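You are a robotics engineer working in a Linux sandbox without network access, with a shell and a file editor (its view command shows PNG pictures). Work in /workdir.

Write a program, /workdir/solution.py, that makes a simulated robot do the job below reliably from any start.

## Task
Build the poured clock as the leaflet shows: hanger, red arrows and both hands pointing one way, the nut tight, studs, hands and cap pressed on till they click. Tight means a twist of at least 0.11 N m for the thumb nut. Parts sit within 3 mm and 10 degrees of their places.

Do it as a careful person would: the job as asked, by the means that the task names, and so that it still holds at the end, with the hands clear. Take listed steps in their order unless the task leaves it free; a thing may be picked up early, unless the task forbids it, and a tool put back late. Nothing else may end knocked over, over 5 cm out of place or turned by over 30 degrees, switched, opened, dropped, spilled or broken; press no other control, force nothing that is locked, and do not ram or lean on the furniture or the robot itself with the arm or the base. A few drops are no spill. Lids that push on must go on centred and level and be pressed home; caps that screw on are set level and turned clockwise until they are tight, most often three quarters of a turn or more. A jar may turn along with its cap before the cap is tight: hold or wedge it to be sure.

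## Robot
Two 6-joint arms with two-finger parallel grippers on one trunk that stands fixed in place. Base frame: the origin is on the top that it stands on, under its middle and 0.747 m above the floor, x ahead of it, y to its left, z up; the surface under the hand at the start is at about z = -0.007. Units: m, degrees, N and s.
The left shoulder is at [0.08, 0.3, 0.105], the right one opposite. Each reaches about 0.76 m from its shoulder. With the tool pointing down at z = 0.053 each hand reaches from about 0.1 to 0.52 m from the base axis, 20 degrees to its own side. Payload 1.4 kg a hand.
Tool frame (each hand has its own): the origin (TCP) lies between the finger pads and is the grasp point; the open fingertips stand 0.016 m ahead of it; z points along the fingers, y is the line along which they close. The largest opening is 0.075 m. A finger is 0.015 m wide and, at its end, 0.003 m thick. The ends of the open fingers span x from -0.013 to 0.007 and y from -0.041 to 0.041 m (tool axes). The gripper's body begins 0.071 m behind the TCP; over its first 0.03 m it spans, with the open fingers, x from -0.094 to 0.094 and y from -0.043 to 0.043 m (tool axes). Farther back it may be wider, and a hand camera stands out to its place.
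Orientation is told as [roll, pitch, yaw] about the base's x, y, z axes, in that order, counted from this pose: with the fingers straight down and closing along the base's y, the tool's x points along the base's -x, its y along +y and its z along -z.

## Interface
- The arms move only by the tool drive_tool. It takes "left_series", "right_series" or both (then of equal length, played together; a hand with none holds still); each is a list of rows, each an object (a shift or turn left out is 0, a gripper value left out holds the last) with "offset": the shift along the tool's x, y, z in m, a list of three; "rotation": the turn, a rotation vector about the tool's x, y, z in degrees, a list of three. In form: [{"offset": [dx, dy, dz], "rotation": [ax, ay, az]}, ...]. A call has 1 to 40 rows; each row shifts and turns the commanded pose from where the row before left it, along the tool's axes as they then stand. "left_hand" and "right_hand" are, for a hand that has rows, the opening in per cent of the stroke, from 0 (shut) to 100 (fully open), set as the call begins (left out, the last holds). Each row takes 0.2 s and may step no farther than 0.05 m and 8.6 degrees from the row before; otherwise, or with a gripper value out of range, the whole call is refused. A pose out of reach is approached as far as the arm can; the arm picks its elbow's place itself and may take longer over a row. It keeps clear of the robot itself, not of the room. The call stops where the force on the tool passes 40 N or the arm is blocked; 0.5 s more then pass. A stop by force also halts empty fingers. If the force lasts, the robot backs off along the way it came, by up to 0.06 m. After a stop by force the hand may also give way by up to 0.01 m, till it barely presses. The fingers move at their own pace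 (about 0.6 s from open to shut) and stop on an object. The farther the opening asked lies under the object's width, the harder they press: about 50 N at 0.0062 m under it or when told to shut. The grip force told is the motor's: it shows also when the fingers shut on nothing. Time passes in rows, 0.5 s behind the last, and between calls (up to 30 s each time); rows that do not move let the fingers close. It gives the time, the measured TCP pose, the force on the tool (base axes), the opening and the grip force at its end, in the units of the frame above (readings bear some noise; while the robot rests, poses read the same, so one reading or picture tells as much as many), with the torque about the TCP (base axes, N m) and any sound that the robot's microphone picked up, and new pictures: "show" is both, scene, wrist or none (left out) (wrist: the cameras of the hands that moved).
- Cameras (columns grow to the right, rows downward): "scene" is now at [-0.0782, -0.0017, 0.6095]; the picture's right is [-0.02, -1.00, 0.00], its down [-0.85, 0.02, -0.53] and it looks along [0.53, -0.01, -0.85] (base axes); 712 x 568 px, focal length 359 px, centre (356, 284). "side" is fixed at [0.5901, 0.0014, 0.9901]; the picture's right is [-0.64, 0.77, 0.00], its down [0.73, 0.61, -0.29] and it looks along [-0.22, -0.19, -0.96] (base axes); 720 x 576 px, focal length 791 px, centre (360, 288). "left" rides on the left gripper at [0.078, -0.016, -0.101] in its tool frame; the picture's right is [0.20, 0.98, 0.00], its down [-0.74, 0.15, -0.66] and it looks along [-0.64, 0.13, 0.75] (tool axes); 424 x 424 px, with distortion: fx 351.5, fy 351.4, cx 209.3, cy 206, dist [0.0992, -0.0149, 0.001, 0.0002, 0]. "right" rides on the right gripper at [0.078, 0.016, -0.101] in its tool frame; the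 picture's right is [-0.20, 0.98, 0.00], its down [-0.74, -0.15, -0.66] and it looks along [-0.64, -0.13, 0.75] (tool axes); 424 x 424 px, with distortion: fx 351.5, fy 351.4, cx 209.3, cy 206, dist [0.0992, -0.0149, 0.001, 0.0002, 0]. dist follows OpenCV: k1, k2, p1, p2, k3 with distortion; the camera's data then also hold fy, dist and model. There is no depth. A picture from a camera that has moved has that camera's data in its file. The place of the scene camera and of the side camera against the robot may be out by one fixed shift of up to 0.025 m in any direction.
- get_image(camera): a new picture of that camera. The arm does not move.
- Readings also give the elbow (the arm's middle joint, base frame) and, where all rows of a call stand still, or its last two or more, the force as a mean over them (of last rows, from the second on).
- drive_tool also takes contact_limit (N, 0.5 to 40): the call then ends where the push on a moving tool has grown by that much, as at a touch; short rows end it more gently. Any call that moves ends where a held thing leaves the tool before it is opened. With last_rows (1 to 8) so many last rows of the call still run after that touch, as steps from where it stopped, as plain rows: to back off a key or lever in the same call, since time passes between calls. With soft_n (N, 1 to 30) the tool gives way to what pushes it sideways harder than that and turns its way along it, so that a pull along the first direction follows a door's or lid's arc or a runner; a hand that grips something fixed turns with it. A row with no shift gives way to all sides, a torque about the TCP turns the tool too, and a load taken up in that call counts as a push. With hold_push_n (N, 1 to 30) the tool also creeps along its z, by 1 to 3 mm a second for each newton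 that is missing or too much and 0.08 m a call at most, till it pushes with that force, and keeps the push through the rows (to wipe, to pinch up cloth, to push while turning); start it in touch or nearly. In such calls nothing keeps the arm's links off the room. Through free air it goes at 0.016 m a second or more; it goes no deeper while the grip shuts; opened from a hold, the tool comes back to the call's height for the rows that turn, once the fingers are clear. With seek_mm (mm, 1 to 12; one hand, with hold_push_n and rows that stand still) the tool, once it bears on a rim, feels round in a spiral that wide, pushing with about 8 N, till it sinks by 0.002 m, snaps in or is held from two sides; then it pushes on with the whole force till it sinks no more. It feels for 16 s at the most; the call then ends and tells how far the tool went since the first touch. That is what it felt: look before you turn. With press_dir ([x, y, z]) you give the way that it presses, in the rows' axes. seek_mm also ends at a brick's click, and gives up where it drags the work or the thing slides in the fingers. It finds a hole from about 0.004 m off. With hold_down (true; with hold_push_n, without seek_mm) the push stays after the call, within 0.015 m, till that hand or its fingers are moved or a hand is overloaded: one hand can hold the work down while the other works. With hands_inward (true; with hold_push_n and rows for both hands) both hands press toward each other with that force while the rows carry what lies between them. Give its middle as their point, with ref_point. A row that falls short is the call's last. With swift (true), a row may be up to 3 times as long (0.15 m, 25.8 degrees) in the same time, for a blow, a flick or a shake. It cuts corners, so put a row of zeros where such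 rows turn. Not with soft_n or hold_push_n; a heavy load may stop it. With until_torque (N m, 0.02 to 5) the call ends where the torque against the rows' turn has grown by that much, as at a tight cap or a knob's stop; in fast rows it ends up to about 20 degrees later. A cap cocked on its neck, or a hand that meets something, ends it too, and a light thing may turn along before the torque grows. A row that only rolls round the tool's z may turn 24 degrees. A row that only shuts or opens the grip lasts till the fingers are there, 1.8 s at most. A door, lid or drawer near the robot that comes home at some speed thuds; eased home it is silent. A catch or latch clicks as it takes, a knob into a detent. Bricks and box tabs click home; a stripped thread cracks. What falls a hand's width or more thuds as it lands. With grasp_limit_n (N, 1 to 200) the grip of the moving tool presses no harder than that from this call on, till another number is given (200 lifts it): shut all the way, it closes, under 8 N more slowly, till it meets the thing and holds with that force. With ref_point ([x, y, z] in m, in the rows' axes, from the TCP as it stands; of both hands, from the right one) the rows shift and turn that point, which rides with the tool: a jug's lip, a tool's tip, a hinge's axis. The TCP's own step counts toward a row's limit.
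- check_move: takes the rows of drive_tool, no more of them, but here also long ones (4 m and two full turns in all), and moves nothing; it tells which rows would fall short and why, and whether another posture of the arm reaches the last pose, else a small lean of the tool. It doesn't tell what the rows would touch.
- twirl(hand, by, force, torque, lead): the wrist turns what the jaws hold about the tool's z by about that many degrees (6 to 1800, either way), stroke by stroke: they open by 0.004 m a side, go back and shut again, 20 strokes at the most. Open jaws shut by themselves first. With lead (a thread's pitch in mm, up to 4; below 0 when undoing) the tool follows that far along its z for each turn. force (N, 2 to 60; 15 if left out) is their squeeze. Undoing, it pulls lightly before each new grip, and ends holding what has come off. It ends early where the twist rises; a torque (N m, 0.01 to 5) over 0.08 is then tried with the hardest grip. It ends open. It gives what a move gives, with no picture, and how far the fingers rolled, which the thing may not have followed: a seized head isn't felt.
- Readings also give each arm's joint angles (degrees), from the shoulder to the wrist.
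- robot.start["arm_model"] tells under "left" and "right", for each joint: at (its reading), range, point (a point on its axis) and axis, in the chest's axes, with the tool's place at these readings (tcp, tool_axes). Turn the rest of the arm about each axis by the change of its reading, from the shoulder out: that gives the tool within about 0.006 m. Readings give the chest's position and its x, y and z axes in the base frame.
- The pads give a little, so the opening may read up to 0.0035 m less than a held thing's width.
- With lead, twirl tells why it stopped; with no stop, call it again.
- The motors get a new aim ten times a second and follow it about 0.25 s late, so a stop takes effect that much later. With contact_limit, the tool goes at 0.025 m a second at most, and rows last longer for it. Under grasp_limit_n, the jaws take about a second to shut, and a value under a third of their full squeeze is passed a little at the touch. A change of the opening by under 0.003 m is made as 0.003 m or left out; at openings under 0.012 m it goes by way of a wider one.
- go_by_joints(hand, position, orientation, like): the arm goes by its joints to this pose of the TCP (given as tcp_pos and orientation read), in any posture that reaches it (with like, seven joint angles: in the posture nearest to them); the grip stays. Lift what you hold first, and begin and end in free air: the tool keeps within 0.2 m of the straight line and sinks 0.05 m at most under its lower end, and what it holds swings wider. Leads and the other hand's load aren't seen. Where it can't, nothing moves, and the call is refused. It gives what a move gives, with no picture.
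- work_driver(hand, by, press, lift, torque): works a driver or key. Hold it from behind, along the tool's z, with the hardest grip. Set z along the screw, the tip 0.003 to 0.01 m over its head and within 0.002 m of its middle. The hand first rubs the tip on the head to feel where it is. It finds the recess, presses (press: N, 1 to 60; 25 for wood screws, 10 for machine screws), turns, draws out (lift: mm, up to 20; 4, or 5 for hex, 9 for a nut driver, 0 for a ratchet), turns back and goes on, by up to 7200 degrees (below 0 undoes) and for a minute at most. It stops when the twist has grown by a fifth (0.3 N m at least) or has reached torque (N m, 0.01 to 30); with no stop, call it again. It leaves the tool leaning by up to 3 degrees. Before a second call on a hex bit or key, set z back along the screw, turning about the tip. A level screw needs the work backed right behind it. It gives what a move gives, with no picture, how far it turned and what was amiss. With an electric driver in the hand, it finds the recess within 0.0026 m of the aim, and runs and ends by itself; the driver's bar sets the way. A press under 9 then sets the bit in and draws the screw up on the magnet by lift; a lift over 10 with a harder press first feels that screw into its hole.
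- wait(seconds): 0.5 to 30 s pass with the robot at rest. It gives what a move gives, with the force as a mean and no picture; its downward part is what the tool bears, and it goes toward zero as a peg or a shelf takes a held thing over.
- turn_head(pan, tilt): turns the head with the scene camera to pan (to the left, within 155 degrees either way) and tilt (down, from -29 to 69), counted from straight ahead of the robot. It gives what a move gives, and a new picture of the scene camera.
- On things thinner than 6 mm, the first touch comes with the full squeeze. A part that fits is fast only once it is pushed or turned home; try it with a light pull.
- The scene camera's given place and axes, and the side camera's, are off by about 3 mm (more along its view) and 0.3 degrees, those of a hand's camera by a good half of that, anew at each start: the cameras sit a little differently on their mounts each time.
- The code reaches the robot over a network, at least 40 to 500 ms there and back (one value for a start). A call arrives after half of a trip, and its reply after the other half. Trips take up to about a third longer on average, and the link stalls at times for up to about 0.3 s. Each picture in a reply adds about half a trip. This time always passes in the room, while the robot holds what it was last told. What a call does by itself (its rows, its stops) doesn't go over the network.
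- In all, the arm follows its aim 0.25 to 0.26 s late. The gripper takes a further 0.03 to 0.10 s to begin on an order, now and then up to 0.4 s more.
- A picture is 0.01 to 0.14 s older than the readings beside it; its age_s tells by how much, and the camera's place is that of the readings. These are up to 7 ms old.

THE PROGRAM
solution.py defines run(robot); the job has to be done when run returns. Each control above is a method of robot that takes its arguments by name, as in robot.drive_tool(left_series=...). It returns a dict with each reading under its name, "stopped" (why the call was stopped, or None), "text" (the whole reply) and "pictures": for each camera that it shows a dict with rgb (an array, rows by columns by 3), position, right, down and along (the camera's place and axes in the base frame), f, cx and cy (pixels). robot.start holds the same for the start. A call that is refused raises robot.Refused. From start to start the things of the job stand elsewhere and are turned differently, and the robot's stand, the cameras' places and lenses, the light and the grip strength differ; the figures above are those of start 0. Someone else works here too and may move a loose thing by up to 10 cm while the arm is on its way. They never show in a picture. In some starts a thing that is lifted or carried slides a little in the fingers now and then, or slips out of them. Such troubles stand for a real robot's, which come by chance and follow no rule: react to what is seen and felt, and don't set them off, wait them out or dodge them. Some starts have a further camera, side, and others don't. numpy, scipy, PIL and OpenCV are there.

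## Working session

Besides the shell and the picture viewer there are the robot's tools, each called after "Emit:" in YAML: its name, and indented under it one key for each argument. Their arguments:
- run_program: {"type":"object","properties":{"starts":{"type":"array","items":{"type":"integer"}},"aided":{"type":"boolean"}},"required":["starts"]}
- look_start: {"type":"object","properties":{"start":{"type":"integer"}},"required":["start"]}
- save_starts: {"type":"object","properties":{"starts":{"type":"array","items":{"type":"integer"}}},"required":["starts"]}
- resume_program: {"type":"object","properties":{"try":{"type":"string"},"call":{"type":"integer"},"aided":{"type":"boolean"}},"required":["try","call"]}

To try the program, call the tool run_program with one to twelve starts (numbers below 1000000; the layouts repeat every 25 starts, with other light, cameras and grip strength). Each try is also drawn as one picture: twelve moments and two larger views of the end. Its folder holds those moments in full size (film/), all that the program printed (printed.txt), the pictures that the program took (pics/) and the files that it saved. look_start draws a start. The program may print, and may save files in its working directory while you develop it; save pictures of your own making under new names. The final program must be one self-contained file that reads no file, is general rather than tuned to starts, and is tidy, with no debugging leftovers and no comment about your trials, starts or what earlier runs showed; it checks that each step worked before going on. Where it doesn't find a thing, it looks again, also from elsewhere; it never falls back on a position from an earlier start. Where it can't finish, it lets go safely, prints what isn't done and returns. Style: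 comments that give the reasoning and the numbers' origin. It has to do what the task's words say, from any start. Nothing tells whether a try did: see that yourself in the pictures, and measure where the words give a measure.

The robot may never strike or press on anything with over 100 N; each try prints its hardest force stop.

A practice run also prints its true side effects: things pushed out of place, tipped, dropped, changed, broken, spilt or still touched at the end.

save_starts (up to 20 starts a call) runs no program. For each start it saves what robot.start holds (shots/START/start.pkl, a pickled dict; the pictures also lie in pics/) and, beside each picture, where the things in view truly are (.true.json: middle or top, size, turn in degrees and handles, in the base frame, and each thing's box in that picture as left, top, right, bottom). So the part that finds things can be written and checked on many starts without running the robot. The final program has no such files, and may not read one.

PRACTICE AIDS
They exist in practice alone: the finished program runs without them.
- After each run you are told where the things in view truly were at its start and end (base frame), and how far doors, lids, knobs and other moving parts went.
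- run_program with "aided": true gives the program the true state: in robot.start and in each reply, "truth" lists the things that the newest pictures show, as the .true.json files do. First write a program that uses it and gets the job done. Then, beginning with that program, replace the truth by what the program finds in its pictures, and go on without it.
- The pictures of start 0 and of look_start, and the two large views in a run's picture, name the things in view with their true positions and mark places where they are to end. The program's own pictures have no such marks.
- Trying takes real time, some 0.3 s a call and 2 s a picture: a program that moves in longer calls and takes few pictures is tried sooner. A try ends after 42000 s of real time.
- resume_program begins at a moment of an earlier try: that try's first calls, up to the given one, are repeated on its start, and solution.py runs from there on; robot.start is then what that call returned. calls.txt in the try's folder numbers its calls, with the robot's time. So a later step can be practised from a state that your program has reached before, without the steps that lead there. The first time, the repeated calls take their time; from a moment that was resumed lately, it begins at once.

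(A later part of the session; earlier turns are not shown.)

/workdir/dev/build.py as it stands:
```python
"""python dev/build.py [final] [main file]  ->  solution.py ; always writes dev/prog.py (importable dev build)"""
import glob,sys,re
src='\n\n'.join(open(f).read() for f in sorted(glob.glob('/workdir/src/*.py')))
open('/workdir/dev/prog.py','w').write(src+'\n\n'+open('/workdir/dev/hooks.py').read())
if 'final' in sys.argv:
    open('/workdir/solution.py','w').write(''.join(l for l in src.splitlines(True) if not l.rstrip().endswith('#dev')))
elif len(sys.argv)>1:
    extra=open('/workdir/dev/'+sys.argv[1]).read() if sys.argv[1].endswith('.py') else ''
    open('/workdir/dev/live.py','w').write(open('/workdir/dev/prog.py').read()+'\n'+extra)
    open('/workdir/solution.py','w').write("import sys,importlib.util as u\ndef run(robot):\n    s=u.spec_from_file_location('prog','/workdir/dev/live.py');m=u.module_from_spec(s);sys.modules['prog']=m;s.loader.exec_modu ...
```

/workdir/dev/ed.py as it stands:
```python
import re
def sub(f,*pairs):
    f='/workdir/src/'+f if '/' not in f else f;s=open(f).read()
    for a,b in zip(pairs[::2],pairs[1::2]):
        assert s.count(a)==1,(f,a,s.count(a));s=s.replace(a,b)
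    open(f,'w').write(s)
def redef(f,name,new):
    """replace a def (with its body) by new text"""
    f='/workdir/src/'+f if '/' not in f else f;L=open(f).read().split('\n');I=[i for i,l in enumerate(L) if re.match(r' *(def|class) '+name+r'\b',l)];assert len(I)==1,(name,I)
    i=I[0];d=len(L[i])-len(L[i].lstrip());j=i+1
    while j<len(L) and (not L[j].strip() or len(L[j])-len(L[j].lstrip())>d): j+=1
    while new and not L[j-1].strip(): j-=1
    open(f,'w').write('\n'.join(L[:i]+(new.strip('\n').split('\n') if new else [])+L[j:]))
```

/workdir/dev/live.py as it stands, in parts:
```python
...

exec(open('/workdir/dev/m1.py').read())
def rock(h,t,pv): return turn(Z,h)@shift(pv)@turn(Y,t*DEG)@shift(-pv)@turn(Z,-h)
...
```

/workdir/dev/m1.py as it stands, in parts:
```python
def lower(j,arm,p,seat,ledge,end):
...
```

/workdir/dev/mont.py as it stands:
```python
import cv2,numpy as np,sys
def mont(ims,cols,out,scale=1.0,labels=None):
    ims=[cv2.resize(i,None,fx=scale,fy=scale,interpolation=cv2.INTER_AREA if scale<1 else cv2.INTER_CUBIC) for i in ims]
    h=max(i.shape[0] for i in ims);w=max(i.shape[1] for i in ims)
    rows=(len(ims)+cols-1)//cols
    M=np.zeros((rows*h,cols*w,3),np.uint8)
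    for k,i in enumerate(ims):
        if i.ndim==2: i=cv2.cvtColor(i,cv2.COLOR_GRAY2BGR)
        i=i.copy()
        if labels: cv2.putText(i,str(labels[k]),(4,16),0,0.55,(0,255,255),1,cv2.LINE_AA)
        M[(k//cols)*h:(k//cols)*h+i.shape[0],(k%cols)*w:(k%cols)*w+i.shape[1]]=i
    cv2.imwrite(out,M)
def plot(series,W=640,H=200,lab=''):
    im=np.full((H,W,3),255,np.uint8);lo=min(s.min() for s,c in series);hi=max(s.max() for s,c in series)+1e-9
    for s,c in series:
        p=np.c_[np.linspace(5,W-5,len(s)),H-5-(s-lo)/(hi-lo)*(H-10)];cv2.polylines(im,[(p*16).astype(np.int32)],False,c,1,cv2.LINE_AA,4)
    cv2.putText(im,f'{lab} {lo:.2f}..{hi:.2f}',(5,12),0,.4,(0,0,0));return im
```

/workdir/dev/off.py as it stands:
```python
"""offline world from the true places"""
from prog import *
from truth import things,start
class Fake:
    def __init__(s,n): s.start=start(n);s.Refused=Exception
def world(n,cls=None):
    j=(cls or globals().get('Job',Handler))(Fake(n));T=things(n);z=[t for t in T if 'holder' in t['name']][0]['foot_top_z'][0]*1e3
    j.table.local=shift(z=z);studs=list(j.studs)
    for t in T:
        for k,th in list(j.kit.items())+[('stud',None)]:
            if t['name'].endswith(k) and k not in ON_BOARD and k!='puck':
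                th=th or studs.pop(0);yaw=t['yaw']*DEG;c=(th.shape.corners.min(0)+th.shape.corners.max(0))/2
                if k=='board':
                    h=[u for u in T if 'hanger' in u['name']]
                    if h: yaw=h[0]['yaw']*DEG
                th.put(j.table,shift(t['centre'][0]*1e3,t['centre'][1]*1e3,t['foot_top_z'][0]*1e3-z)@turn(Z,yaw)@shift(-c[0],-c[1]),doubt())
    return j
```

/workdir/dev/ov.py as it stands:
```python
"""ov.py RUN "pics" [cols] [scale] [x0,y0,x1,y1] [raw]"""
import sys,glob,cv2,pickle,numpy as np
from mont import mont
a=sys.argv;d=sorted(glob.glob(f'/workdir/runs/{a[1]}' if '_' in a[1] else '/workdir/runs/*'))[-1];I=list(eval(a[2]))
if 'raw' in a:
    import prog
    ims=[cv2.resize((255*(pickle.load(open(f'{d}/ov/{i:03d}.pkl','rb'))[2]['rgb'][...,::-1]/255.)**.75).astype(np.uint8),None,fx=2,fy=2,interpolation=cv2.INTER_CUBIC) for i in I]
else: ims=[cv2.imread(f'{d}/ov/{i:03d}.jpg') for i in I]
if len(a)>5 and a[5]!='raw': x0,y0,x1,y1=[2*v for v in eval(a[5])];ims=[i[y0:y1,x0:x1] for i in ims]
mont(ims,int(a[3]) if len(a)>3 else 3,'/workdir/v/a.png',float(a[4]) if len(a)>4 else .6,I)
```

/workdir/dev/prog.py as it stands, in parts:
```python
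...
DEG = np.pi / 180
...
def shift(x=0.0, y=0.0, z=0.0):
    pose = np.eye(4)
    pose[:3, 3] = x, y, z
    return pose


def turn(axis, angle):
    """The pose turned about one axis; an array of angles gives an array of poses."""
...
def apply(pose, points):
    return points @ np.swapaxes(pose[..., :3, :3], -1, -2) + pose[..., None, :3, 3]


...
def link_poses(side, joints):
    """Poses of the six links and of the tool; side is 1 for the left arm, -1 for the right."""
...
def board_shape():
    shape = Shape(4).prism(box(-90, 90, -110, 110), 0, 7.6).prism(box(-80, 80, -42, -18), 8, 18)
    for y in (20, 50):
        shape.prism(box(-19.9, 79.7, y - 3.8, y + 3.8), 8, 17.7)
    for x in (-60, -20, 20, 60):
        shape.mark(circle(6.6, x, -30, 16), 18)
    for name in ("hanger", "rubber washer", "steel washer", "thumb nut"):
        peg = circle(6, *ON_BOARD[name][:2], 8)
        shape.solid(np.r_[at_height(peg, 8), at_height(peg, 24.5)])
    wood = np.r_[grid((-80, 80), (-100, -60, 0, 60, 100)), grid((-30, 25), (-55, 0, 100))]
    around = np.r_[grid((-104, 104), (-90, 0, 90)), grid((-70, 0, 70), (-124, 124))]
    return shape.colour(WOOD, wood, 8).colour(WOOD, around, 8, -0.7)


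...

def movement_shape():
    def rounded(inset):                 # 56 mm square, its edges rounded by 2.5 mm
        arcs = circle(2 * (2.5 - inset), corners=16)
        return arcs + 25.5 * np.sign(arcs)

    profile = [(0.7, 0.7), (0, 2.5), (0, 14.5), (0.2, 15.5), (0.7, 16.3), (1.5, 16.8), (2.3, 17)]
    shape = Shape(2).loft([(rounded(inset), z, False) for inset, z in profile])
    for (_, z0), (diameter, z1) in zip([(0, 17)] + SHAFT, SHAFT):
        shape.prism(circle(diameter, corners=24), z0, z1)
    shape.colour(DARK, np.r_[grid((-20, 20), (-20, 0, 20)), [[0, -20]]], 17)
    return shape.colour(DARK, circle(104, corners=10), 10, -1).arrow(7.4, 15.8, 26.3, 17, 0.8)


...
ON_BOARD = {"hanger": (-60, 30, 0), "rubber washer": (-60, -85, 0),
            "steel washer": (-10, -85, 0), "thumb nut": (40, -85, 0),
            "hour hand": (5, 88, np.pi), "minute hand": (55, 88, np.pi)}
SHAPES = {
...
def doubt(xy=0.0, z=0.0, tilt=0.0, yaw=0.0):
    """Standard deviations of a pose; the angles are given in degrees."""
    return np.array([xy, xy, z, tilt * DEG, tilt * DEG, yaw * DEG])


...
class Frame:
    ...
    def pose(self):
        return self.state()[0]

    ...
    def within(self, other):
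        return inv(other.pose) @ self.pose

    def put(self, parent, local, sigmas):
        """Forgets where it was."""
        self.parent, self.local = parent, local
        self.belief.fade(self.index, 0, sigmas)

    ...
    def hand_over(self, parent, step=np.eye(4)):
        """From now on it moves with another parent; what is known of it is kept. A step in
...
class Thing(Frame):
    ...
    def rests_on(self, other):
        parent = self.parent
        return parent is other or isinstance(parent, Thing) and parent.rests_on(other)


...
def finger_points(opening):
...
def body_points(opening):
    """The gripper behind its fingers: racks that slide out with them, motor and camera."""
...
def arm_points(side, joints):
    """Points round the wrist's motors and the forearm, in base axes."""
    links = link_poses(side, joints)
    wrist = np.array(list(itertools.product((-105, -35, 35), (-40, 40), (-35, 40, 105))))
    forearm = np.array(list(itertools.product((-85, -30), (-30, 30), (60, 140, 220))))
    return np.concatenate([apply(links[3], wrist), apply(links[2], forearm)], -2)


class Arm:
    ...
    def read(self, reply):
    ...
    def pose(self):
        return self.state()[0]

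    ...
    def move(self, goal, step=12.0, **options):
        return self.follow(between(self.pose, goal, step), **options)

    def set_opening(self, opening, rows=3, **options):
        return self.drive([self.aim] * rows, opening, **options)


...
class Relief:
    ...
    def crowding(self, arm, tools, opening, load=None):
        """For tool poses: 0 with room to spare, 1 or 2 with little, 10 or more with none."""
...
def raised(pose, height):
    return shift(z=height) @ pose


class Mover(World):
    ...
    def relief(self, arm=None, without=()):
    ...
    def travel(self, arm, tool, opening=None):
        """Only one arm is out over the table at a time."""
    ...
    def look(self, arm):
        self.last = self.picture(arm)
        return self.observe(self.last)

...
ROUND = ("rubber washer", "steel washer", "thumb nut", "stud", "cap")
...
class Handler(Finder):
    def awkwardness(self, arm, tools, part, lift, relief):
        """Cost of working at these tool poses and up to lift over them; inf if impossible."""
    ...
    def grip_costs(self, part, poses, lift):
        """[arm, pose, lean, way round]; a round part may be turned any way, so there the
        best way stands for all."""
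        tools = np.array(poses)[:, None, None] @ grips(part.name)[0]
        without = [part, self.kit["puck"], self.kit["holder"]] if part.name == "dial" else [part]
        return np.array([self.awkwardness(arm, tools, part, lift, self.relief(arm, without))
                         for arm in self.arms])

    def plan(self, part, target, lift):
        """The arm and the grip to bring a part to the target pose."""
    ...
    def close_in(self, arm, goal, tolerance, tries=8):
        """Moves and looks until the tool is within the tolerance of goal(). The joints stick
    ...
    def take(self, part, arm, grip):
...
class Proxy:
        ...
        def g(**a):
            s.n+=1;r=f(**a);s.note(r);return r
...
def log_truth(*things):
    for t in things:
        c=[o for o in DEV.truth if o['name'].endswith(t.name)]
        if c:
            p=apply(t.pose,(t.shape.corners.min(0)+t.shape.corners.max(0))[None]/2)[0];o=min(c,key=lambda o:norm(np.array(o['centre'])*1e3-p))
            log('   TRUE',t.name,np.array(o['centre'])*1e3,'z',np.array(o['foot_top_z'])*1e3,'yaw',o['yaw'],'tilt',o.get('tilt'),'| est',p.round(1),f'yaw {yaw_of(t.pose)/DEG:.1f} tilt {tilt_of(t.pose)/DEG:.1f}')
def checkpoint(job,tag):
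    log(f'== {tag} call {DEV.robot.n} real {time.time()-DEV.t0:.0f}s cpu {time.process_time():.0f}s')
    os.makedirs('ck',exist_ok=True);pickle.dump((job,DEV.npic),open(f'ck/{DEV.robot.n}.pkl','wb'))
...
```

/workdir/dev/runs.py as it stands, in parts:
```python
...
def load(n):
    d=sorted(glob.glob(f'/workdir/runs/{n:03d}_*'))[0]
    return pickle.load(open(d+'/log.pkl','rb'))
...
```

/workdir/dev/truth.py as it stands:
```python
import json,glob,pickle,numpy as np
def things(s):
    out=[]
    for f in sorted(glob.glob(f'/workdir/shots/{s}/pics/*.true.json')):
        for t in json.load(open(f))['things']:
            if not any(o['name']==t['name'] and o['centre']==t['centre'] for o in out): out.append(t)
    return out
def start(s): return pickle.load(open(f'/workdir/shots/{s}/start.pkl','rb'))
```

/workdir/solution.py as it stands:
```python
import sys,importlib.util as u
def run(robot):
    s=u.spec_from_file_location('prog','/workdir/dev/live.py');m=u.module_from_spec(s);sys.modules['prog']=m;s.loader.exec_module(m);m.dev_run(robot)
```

```bash
cd /workdir && dev/L '017*' 'held dial' 'Traceb' 170 | tail -22; python -c "
import pickle,re,collections
O=pickle.load(open('runs/017_start7/cm.pkl','rb'))
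C=collections.Counter(re.sub(r'[-\d.]+','#',o[2])[:150] for o in O)
for k,v in C.most_common(14): print(v,k)
print([o[2] for o in O if 'body' in o[2]][0][:600])"
```

```text
 p91: dial(159 0.91 0.9 m1.7) puck(92 0.86 0.4 m2.4) move!(50 0.66 0.5 m1.1) hold(22 0.86 0.7 m0.8)
 TRUE dial [335 55 31] z [29 34] yaw 161.0 tilt 0 | est [331.2 56.1 33.1] yaw 160.4 tilt 0.3
== put dial call 192 real 39s cpu 4s
 c193 r 17r at [265.9 -298.8 383.1] lag [-2.5 0.3 3.2] F [0 0 -1] op 23.4 
 c194 l 15r at [332.2 54.6 94.7] lag [-1.5 -0.8 -2.5] F [2 -2 1] op 69.8 
 p92: dial(238 0.95 0.9 m1.3) boar(149 0.91 0.9 m2.0) hold(80 0.78 0.7 m2.7) move(56 0.75 0.5 m1.0) hour(19 0.95 0.5 m1.5)
 c196 l 5r at [331.6 54.2 51.9] lag [-0.8 0.1 -1.2] F [-2 2 0] op 69.8 
 p93: dial(237 0.97 0.9 m1.2) move!(79 0.65 0.5 m0.4) boar(67 0.93 0.7 m1.8) hold(26 0.73 0.7 m0.9)
 miss [-0.02 -0.39 1.29]
 c198 l 2r at [332.4 54.5 52.6] lag [-0.8 0.2 2.2] F [2 -2 -0] op 69.8 
 p94: dial(230 0.94 0.9 m0.7) move(81 0.69 0.5 m0.7) boar(67 0.99 0.8 m0.6) hold!(25 0.72 0.7 m0.6)
 miss [-0.23 -0.16 0.78]
 TRUE dial [335 55 31] z [29 34] yaw 161.0 tilt 0 | est [330.9 55.5 33.1] yaw 160.2 tilt 0.3
 TRUE hanger [335 31 25] z [25 26] yaw 177.0 tilt 0 | est [331 31.5 27.2] yaw 177.0 tilt 0.5
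 c200 l 5r at [331.7 54.7 51.1] lag [-0.8 0.2 -7.1] F [1 -1 5] op 69.6 
 c201 l 18r at [334.4 55.6 50.8] lag [-0.1 1.3 -3.5] F [-0 -1 1] op 69.8 
 c202 l 5r at [332.9 56.2 98.3] lag [1.5 -0 1.6] F [-5 2 -2] op 69.8 
 p95: dial(233 0.60 0.5 m0.7) move(52 0.81 0.5 m1.1) hold!(53 0.38 0.5 m3.9)
 TRUE dial [335 54 31] z [29 34] yaw -161.0 tilt 0 | est [330.9 55.5 33.1] yaw 160.2 tilt 0.3
 TRUE hanger [338 30 25] z [25 26] yaw -178.0 tilt 0 | est [331 31.5 27.2] yaw 177.0 tilt 0.5
 c204 l 12r at [265.5 300.1 396.4] lag [-3.3 4 1.2] F [-1 -2 -4] op 69.8 
end 464 calls 95 pictures real 129s cpu 6s
83 every row is in reach
12 left hand would fall short: row #, # (row #: the arm would meet the robot's body; short by # m and # degrees; no clear posture reaches the last pose f
10 left hand would fall short: row #, #, #, # (row #: the arm would meet the robot's body; short by # m and # degrees; no clear posture reaches the last 
9 right hand would fall short: row #, # (row #: the arm would meet the robot's body; short by # m and # degrees; no clear posture reaches the last pose 
8 left hand would fall short: row #, #, #, #, #, #, #, # (row #: the arm would meet the robot's body; short by # m and # degrees; no clear posture reach
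8 left hand would fall short: row #, #, # (row #: the arm would meet the robot's body; short by # m and # degrees; no clear posture reaches the last pos
7 left hand would fall short: row #, #, #, #, # (row #: the arm would meet the robot's body; short by # m and # degrees; no clear posture reaches the la
7 left hand would fall short: row #, #, #, #, #, # (row #: the arm would meet the robot's body; short by # m and # degrees; no clear posture reaches the
6 right hand would fall short: row #, #, #, #, # (row #: the arm would meet the robot's body; short by # m and # degrees; no clear posture reaches the l
6 right hand would fall short: row #, #, #, #, #, # (row #: the arm would meet the robot's body; short by # m and # degrees; no clear posture reaches th
6 right hand would fall short: row #, #, # (row #: the arm would meet the robot's body; short by # m and # degrees; no clear posture reaches the last po
6 left hand would fall short: row # (row #: the arm would meet the robot's body; short by # m and # degrees; no clear posture reaches the last pose from
5 right hand would fall short: row #, #, #, #, #, #, #, #, #, #, #, #, #, #, #, #, #, #, #, #, #, # (row #: the arm would meet the robot's body; short b
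5 right hand would fall short: row #, #, #, #, #, #, #, #, #, #, #, #, #, #, #, #, #, #, #, # (row #: the arm would meet the robot's body; short by # m 
left hand would fall short: row 30, 31, 32, 33, 34, 35, 36, 37, 38, 39, 40 (row 30: the arm would meet the robot's body; short by 0.007 m and 1.0 degrees; no clear posture reaches the last pose from here)
```

```bash
cd /workdir/dev && cat > t_cm.py <<'E'
from off import *;import re
O=pickle.load(open('../runs/017_start7/cm.pkl','rb'));j=world(7)
for t in j.things: t.parent=None
j.table.local=shift(z=-200);R={a.side:j.relief(a) for a in j.arms};A={a.side:a for a in j.arms}
bad=0;cons=0;tot=0
for side,Q,text in O:
    if text.startswith('REF'): continue
    T=link_poses(side,Q)[6];op=70 if side>0 else 23;c=R[side].crowding(A[side],T,op)
    P=np.concatenate([apply(T,finger_points(op)),apply(T,body_points(op)),arm_points(side,Q)],1)
    m=re.search(r'\(row (\d+): ([^;]*)',text)
    if m:
        k=int(m[1])-1
        if P[:k+1,:,2].min()<-3: continue
        tot+=1
        if c[:k+1].max()<10:
            p=P[k];d=lambda o:(norm(p[:,:2]-o,axis=1).min().round(),p[norm(p[:,:2]-o,axis=1).argmin()].round())
            print(side,c[k],m[2][-12:],(Q[k]/DEG).round(),'pole',*d([0,0]),'own',*d([60,300*side]),'oth',d([60,-300*side])[0],'zmin',p[:,2].min().round())
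    elif c.max()>=10: cons+=1
print(tot,cons)
E
python t_cm.py | sed 's/  */ /g; s/\. / /g'
```

```text
1 1 robot's body [ 34 -13 131 85 33 36.] pole 298.0 [162 250 118.] own 15.0 [ 66 313 198.] oth 560.0 zmin 69.0
1 1 robot's body [ 15 -2 140 82 57 15.] pole 240.0 [177 163 148.] own 20.0 [ 79 307 194.] oth 476.0 zmin 61.0
-1 2 robot's body [-21 -28 139 81 14 26.] pole 245.0 [ 93 -227 196.] own 6.0 [ 65 -301 179.] oth 528.0 zmin 61.0
1 1 robot's body [-34 -20 132 75 29 31.] pole 177.0 [141 107 196.] own 20.0 [ 78 292 173.] oth 415.0 zmin 61.0
1 1 robot's body [117 -21 150 72 83 109.] pole 282.0 [ 37 280 337.] own 31.0 [ 90 307 337.] oth 580.0 zmin 20.0
1 0 he shoulder) [-114 -19 66 85 80 117.] pole 80.0 [ 4 80 573.] own 35.0 [ 80 271 472.] oth 378.0 zmin 418.0
1 0 robot's body [ 60 -17 128 85 -7 -52.] pole 307.0 [ 91 293 364.] own 31.0 [ 38 323 364.] oth 594.0 zmin 75.0
-1 0 robot's body [ -91 -15 143 72 -73 -100.] pole 319.0 [ 30 -318 346.] own 35.0 [ 30 -318 346.] oth 618.0 zmin 23.0
1 1 robot's body [-79 9 143 78 -38 103.] pole 76.0 [ 74 19 175.] own 61.0 [101 255 124.] oth 276.0 zmin 15.0
1 0 robot's body [ 70 -4 134 77 -21 13.] pole 340.0 [ 43 338 196.] own 41.0 [ 43 338 196.] oth 638.0 zmin 54.0
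1 1 robot's body [122 -5 132 70 0 15.] pole 316.0 [-28 315 164.] own 44.0 [ 32 334 169.] oth 621.0 zmin 34.0
-1 1 robot's body [ 79 11 139 55 61 17.] pole 76.0 [ 76 -5 199.] own 63.0 [ 74 -238 93.] oth 244.0 zmin 27.0
1 0 robot's body [-77 19 124 85 -12 -44.] pole 87.0 [87 2 47.] own 80.0 [106 234 71.] oth 207.0 zmin 20.0
1 0 robot's body [ 57 -42 133 78 -26 2.] pole 206.0 [ 33 203 331.] own 8.0 [ 68 302 216.] oth 504.0 zmin 101.0
1 0 robot's body [ 83 -11 131 86 -72 -27.] pole 332.0 [ 2 332 237.] own 33.0 [ 52 332 185.] oth 632.0 zmin 138.0
1 1 robot's body [-18 -58 133 85 25 28.] pole 196.0 [ 96 171 252.] own 8.0 [ 60 292 202.] oth 472.0 zmin 111.0
1 1 robot's body [ 61 -12 132 85 -23 -81.] pole 330.0 [102 314 359.] own 45.0 [ 50 343 359.] oth 615.0 zmin 41.0
-1 1 robot's body [-23 -5 131 85 3 -3.] pole 306.0 [ 94 -291 218.] own 32.0 [ 84 -322 219.] oth 592.0 zmin 76.0
1 1 robot's body [141 17 137 76 -77 -17.] pole 272.0 [-128 240 88.] own 64.0 [ -1 317 163.] oth 572.0 zmin 16.0
1 0 robot's body [127 15 136 78 38 -25.] pole 386.0 [ 34 384 117.] own 87.0 [ 44 386 113.] oth 684.0 zmin 28.0
139 28
```

```bash
cd /workdir/dev && cat > t_cm.py <<'E'
from off import *;import re
O=pickle.load(open('../runs/017_start7/cm.pkl','rb'));hit=[];ok=[]
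for side,Q,text in O:
    if text.startswith('REF'): continue
    L=link_poses(side,Q);T=L[6];op=70 if side>0 else 23
    G=np.concatenate([apply(T,finger_points(op)),apply(T,body_points(op))],1);P=np.concatenate([G,arm_points(side,Q)],1)
    u=apply(inv(L[1]),G);du=np.hypot(norm(u[...,:2],axis=-1),u[...,2]-np.clip(u[...,2],0,264)).min(1)
    df=np.hypot(norm(G[...,:2]-[60,300*side],axis=-1),np.maximum(G[...,2]-105,0)).min(1)
    dp=norm(P[...,:2],axis=-1).min(1);do=norm(P[...,:2]-[60,-300*side],axis=-1).min(1);F=np.c_[du,df,dp,do]
    m=re.search(r'\(row (\d+): ([^;]*)',text);k=int(m[1])-1 if m else 41
    if m and 'body' in m[2] and P[:k+1,:,2].min()>3: hit.append(np.r_[F[k],P[k,:,2].min(),P[k,norm(P[k,:,:2],axis=-1).argmin()]])
    if k>1: ok.append(F[:k-1].min(0))
hit=np.array(hit);ok=np.array(ok);print(np.percentile(ok,[0,5,15],axis=0).round())
for lim in((55,70,80,100),(62,75,90,100)):
    miss=hit[(hit[:,:4]>lim).all(1)];print(lim,len(hit),(ok<lim).any(1).sum());print(miss.round())
print(hit[(hit[:,0]>70)&(hit[:,1]>90)&(hit[:,2]>55)][:,[2,5,6,7]].round().tolist())
E
python t_cm.py | sed 's/  */ /g; s/\. / /g; s/\.0//g'
```

```text
[[ 13 4 0 9.]
 [ 36 53 1 77.]
 [ 48 67 11 217.]]
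(55, 70, 80, 100) 127 183
[[ 81 89 282 580 20 37 280 337.]
 [ 85 94 319 618 23 30 -318 346.]
 [ 71 80 87 207 20 87 2 47.]
 [ 65 87 386 684 28 34 384 117.]]
(62, 75, 90, 100) 127 194
[[ 81 89 282 580 20 37 280 337.]
 [ 85 94 319 618 23 30 -318 346.]
 [ 65 87 386 684 28 34 384 117.]]
[[319, 30, -318, 346], [102, 102, 0, 189]]
```

```bash
cd /workdir/dev && cat > /tmp/e.py <<'E'
from ed import *
sub('/workdir/dev/off.py','''    return j
''','''    B=j.kit['board']
    for t in T:
        for k in ON_BOARD:
            if t['name'].endswith(k) and not B.parent:
                th=j.kit[k];c=(th.shape.corners.min(0)+th.shape.corners.max(0))/2;yaw=t['yaw']*DEG+(np.pi/2 if k in ROUND else 0)
                B.put(j.table,shift(t['centre'][0]*1e3,t['centre'][1]*1e3,18)@turn(Z,yaw)@shift(-c[0],-c[1])@inv(th.local),doubt())
    return j
''')
E
PYTHONPATH=. python /tmp/e.py; cat > t_plan.py <<'E'
from off import *
ST={'movement':12,'hanger':29,'rubber washer':30.2,'dial':33.2,'steel washer':38.2,'thumb nut':39.8,'stud':0,'hour hand':50.6,'minute hand':57.6,'cap':64.3}
for n in range(26):
    j=world(n);K=j.kit;H=K['holder'];out=[]
    for k,z in ST.items():
        for i,p in enumerate(j.studs if k=='stud' else [K[k]]):
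            L=turn(Z,i*np.pi/2)@shift(60,0,33.6) if k=='stud' else shift(z=z)
            if k!='dial' and p.rests_on(j.table):
                try: a,g=j.plan(p,H.pose@L,30 if k in('stud','movement') else 80-z);out.append('%s%3.0f'%(a.name[0],-np.arcsin(g[2,0])/DEG))
                except Trouble: out.append('  XX' if np.isfinite(j.grip_costs(p,[p.pose],30)).any() else ' far')
            elif k!='dial': out.append('   ?')
            if k=='dial': K['puck'].hand_over(j.table)
            p.put(H,L,doubt())
    print('%2d'%n,' '.join(out))
E
python build.py; echo "   move hang rubb stee  nut  st1  st2  st3  st4 hour minu  cap"; OMP_NUM_THREADS=1 python t_plan.py
```

```text
   move hang rubb stee  nut  st1  st2  st3  st4 hour minu  cap
 0 r -5 r 20 r 10 r 10 r 10 r 30 r 15 r 15 r  5   XX   XX r 10
 1 l  0 r 15 l  5 l 10 r 20 l 20 l 15 l  0 r 10 l-15 l-25 l  0
 2 l  0 l 20 l 10 l 15 l 20 l  0 l 10 r 45 l 10 r 40 r 40 l  5
 3 r 10 r 10 r  5 r  5 r 10 r 25 r 10 r 40 r  5   XX   XX    ?
 4 r 15 r 35 r 20 r 25 r 35  far r 20 r 40 r 15  far  far r 20
 5 l -5 r -5 r 10 r 10 r 10 r 20 l  0 r  5 l 10 r 15 r 15 r-15
 6 r  0 r  0 r  0 r  0 r  0 r 10 r  5 r  0 r  0   XX r-10 r  5
 7 l  0 l 30 r 10 r 10 r 10 l  5 r  5 r 20 r 20 r 10 r 15 l  5
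 8 l  5 l 35 l 15 l 20 r 25 r 20 r 15 r 30 l  5 r 25 r 25 l 15
 9 l  0   XX l 35 l 45  far  far  far l 15  far  far  far r 35
10 l-15   XX l 15 r 20 r 20 l  5 r 10 r 15    ? r 20 r 20    ?
11 l -5 r 30 l  5 l 10 l 20 r 35 l 20 l  0 l  5 l 40   XX l  5
12 l 10   XX r 15 r 15 r 15 r 20 r 10 r 10 l 20 r 15 r 15 l 15
13 r-30 r -5 r 10 r 10 r 10 r 15 l  0 r  5 r 10 r 10 r 10 l  5
14 r 15 r 15 l  5 r 10 r 10 r-35 l  5 r  5 r 10 r -5 r -5 l  5
15 r  5 r 25 r 10 r 20 r 25  far r 35  far    ?   XX  far r 10
16 l  0 r 30 l 25 r 25 r 25 l 25 l  5 l  0 l  5   XX   XX l  5
17   XX  far  far  far  far  far l 20  far    ?  far  far    ?
18   XX r 40 l 10 l 15 l 20 l 15 l  5 l  5 l 15 l 45   XX l 10
19 l 20 l-10 l 10 r 15 r 15 r 20 l  0 l  5 r 20 r 15 r 15  far
20 r  5 r 30 r 15 r 20 r 30 r 40 r 15  far r 35   XX  far r 10
21 l 10   XX l 10 l 15 r 20 l 20 r 20 r 15 l  5 r 20 r 20 l  5
22 r  0 r  5 r  5 r 10 r 15 r  5 r 25  far r  0 r  0   XX r  5
23 r  5   XX r 10 r 10 r 10 r 10 r  5    ?    ? r 10 r 10 r 10
24 l  0 l 10 l  5 l 10 r 10 r 20 l 15 l  0    ? r-10 r-10 l  5
25 l  0 r 25 l 10 r 15 r 15 r 10 l 15 r 25 l  5 r -5 r -5 l  5
```

```bash
cd /workdir/dev
cat > m4.py <<'E'
exec(open('/workdir/dev/m1.py').read())
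def bring(j,p,seat0,ledges,end):
    if isinstance(p.parent,Arm): arm=p.parent
    else: arm,grip=j.plan(p,seat0(),ledges[0]+15);j.take(p,arm,grip);log_truth(p);checkpoint(j,'held '+p.name)
    spin=np.eye(4)
    if p.name in ROUND:
        A=np.arange(0,360,5)*DEG;spin=turn(Z,A[j.awkwardness(arm,seat0()@shift(z=5)@turn(Z,A)@inv(p.within(arm)),p,ledges[0]+15,j.relief(arm)).argmin()])
    seat=lambda:seat0()@spin
    goal=lambda h:raised(seat(),h)@inv(p.within(arm))
    j.travel(arm,goal(ledges[0]+14));j.look(arm)
    for l in ledges[:-1]: j.close_in(arm,lambda:goal(l+2.5),1.5)
    lower(j,arm,p,seat,ledges[-1],end);return arm,seat
def main(robot,j):
    K=j.kit;H,M,D=K['holder'],K['movement'],K['dial']
    p=K['steel washer'];arm,seat=bring(j,p,lambda:M.pose@shift(z=26.2),[30.8,12.4],2)
    arm.held=None;arm.set_opening(31);p.put(M,shift(z=26.2),doubt(.3,.1,.1));arm.move(raised(arm.pose,55),8,free=False);j.look(arm);log_truth(p)
    p=K['thumb nut'];arm,seat=bring(j,p,lambda:M.pose@shift(z=27.8),[29.2,10.8],5.3);checkpoint(j,'nut on')
E
python build.py m4.py; echo "017_start7 192" > resume.txt
```

```text
(no output)
```

Emit:
resume_program:
  try: "017_start7"
  call: 192
  aided: true

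```text
start 7: the program ran to its end; ended at 314 s after 17 calls; force stops 0; side effects: clock washer is still touched; picture: runs/018_start7/film.png
truly, at the start (base frame, m): clock holder middle [0.336, 0.043, 0.012], turned 177.0 degrees; clock movement middle [0.144, 0.11, 0.024], turned -157.0 degrees; steel hanger middle [0.378, -0.145, 0.014], turned -87.0 degrees; rubber washer middle [0.24, -0.152, 0.015], turned -177.0 degrees; poured dial middle [0.278, 0.254, 0.033], turned -174.0 degrees; steel washer middle [0.242, -0.202, 0.015], turned -177.0 degrees; thumb nut middle [0.245, -0.252, 0.018], turned -177.0 degrees; hour stud middle [0.177, -0.104, 0.003], turned -33.0 degrees; hour stud middle [0.191, -0.219, 0.003], turned 3.0 degrees; hour stud middle [0.474, -0.099, 0.003], turned -26.0 degrees; hour stud middle [0.248, -0.332, 0.003], turned -30.0 degrees; hour hand middle [0.399, -0.209, 0.017], turned 93.0 degrees; minute hand middle [0.388, -0.259, 0.017], turned 93.0 degrees; red cap middle [0.144, -0.146, 0.002], turned -157.0 degrees; parts board middle [0.328, -0.208, 0.008], turned -87.0 degrees; leaflet middle [0.612, 0.135, 0.128], turned -92.0 degrees
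truly, at the end (base frame, m): clock holder middle [0.336, 0.043, 0.012], turned 177.0 degrees; clock movement middle [0.336, 0.055, 0.036], turned 177.0 degrees; steel hanger middle [0.335, 0.031, 0.025], turned 177.0 degrees; rubber washer middle [0.336, 0.056, 0.027], turned -162.0 degrees; poured dial middle [0.335, 0.055, 0.031], turned 161.0 degrees; steel washer middle [0.242, -0.203, 0.042], turned -172.0 degrees; thumb nut middle [0.245, -0.252, 0.018], turned -177.0 degrees; hour stud middle [0.177, -0.104, 0.003], turned -33.0 degrees; hour stud middle [0.191, -0.219, 0.003], turned 3.0 degrees; hour stud middle [0.474, -0.099, 0.003], turned -26.0 degrees; hour stud middle [0.248, -0.332, 0.003], turned -30.0 degrees; minute hand middle [0.388, -0.259, 0.017], turned 93.0 degrees; red cap middle [0.144, -0.146, 0.002], turned -157.0 degrees; parts board middle [0.327, -0.208, 0.008], turned -87.0 degrees; wooden puck middle [0.278, 0.254, 0.013], turned 146.0 degrees
Traceback (most recent call last):
  File "/workdir/dev/live.py", line 1503, in dev_run
    try: main(DEV.robot,job)
         ~~~~^^^^^^^^^^^^^^^
  File "/workdir/dev/live.py", line 1523, in main
    p=K['steel washer'];arm,seat=bring(j,p,lambda:M.pose@shift(z=26.2),[30.8,12.4],2)
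                                 ~~~~~^^^^^^^^^^^^^^^^^^^^^^^^^^^^^^^^^^^^^^^^^^^^^^^
  File "/workdir/dev/live.py", line 1512, in bring
    else: arm,grip=j.plan(p,seat0(),ledges[0]+15);j.take(p,arm,grip);log_truth(p);checkpoint(j,'held '+p.name)
                                                  ~~~~~~^^^^^^^^^^^^
  File "/workdir/dev/live.py", line 1419, in take
    raise Trouble(f"the {part.name} is not in the fingers")
prog.Trouble: the steel washer is not in the fingers
```

```bash
cd /workdir && dev/L '018*' 'plan' 'Traceb' 250 | grep -v '^ c[0-9]* . [23]r' | grep -v miss | sed 's/ \(boar\|hold\|puck\|dial\|hour\|minu\|stud\)!\?([^)]*)//g'
```

```text
plan steel washer 1 9 3 0.887032680153493 [96 387] [19 19]
 route arch 1 crowding 0.4 rows 19.1
 c193 r 21r at [236.9 -202.2 58.5] lag [-2.4 -0.6 -1.7] F [1 0 0] op 43.4 
 p92: thum(104 0.96 0.9 m0.8) stee(63 0.86 0.0 m0.6)
 p93: thum(106 0.92 0.9 m1.0) stee(68 0.93 0.1 m1.2)
 p94: thum(110 0.94 0.9 m0.9) stee(64 0.94 0.1 m0.5)
 p95: thum(108 0.94 0.9 m0.7) stee(66 0.94 0.1 m1.5)
 p96: thum(108 0.94 0.9 m1.0) stee(70 0.91 0.1 m0.8)
 p97: thum(112 0.93 1.0 m0.6) stee(66 0.98 0.1 m0.8)
 p98: thum(104 0.90 0.9 m0.6) stee(66 0.92 0.1 m0.8)
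 c208 r 7r at [236.2 -203.1 56.1] lag [0.3 1.2 2.5] F [-0 0 -3] op 17.6 
 p99: thum(103 0.93 0.9 m0.2) stee!(72 0.76 0.1 m1.8)
Traceback (most recent call last):
 File "/workdir/dev/live.py", line 1419, in take
 raise Trouble(f"the {part.name} is not in the fingers")
prog.Trouble: the steel washer is not in the fingers

end 209 calls 99 pictures real 21s cpu 3s
```

```bash
cd /workdir/dev && python ov.py . "[98,99]" 2 2 110,60,290,200; cp ../v/a.png ../v/b.png; python ov.py . "[98,99]" 2 2 110,60,290,200 raw; cp ../v/a.png ../v/c.png;  python ov.py '014*' "[47,57]" 2 1.2 60,0,360,230; python -c "
import cv2,numpy as np
I=[cv2.imread(f'../v/{c}.png') for c in 'bca'];w=min(i.shape[1] for i in I);cv2.imwrite('../v/a.png',np.vstack([i[:,:w] for i in I]))"
```

```text
[ WARN:0@0.010] global loadsave.cpp:275 findDecoder imread_('/workdir/runs/018_start7/ov/047.jpg'): can't open/read file: check file path/integrity
[ WARN:0@0.010] global loadsave.cpp:275 findDecoder imread_('/workdir/runs/018_start7/ov/057.jpg'): can't open/read file: check file path/integrity
Traceback (most recent call last):
  File "/workdir/dev/ov.py", line 9, in <module>
    if len(a)>5 and a[5]!='raw': x0,y0,x1,y1=[2*v for v in eval(a[5])];ims=[i[y0:y1,x0:x1] for i in ims]
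                                                                            ~^^^^^^^^^^^^^
TypeError: 'NoneType' object is not subscriptable
```

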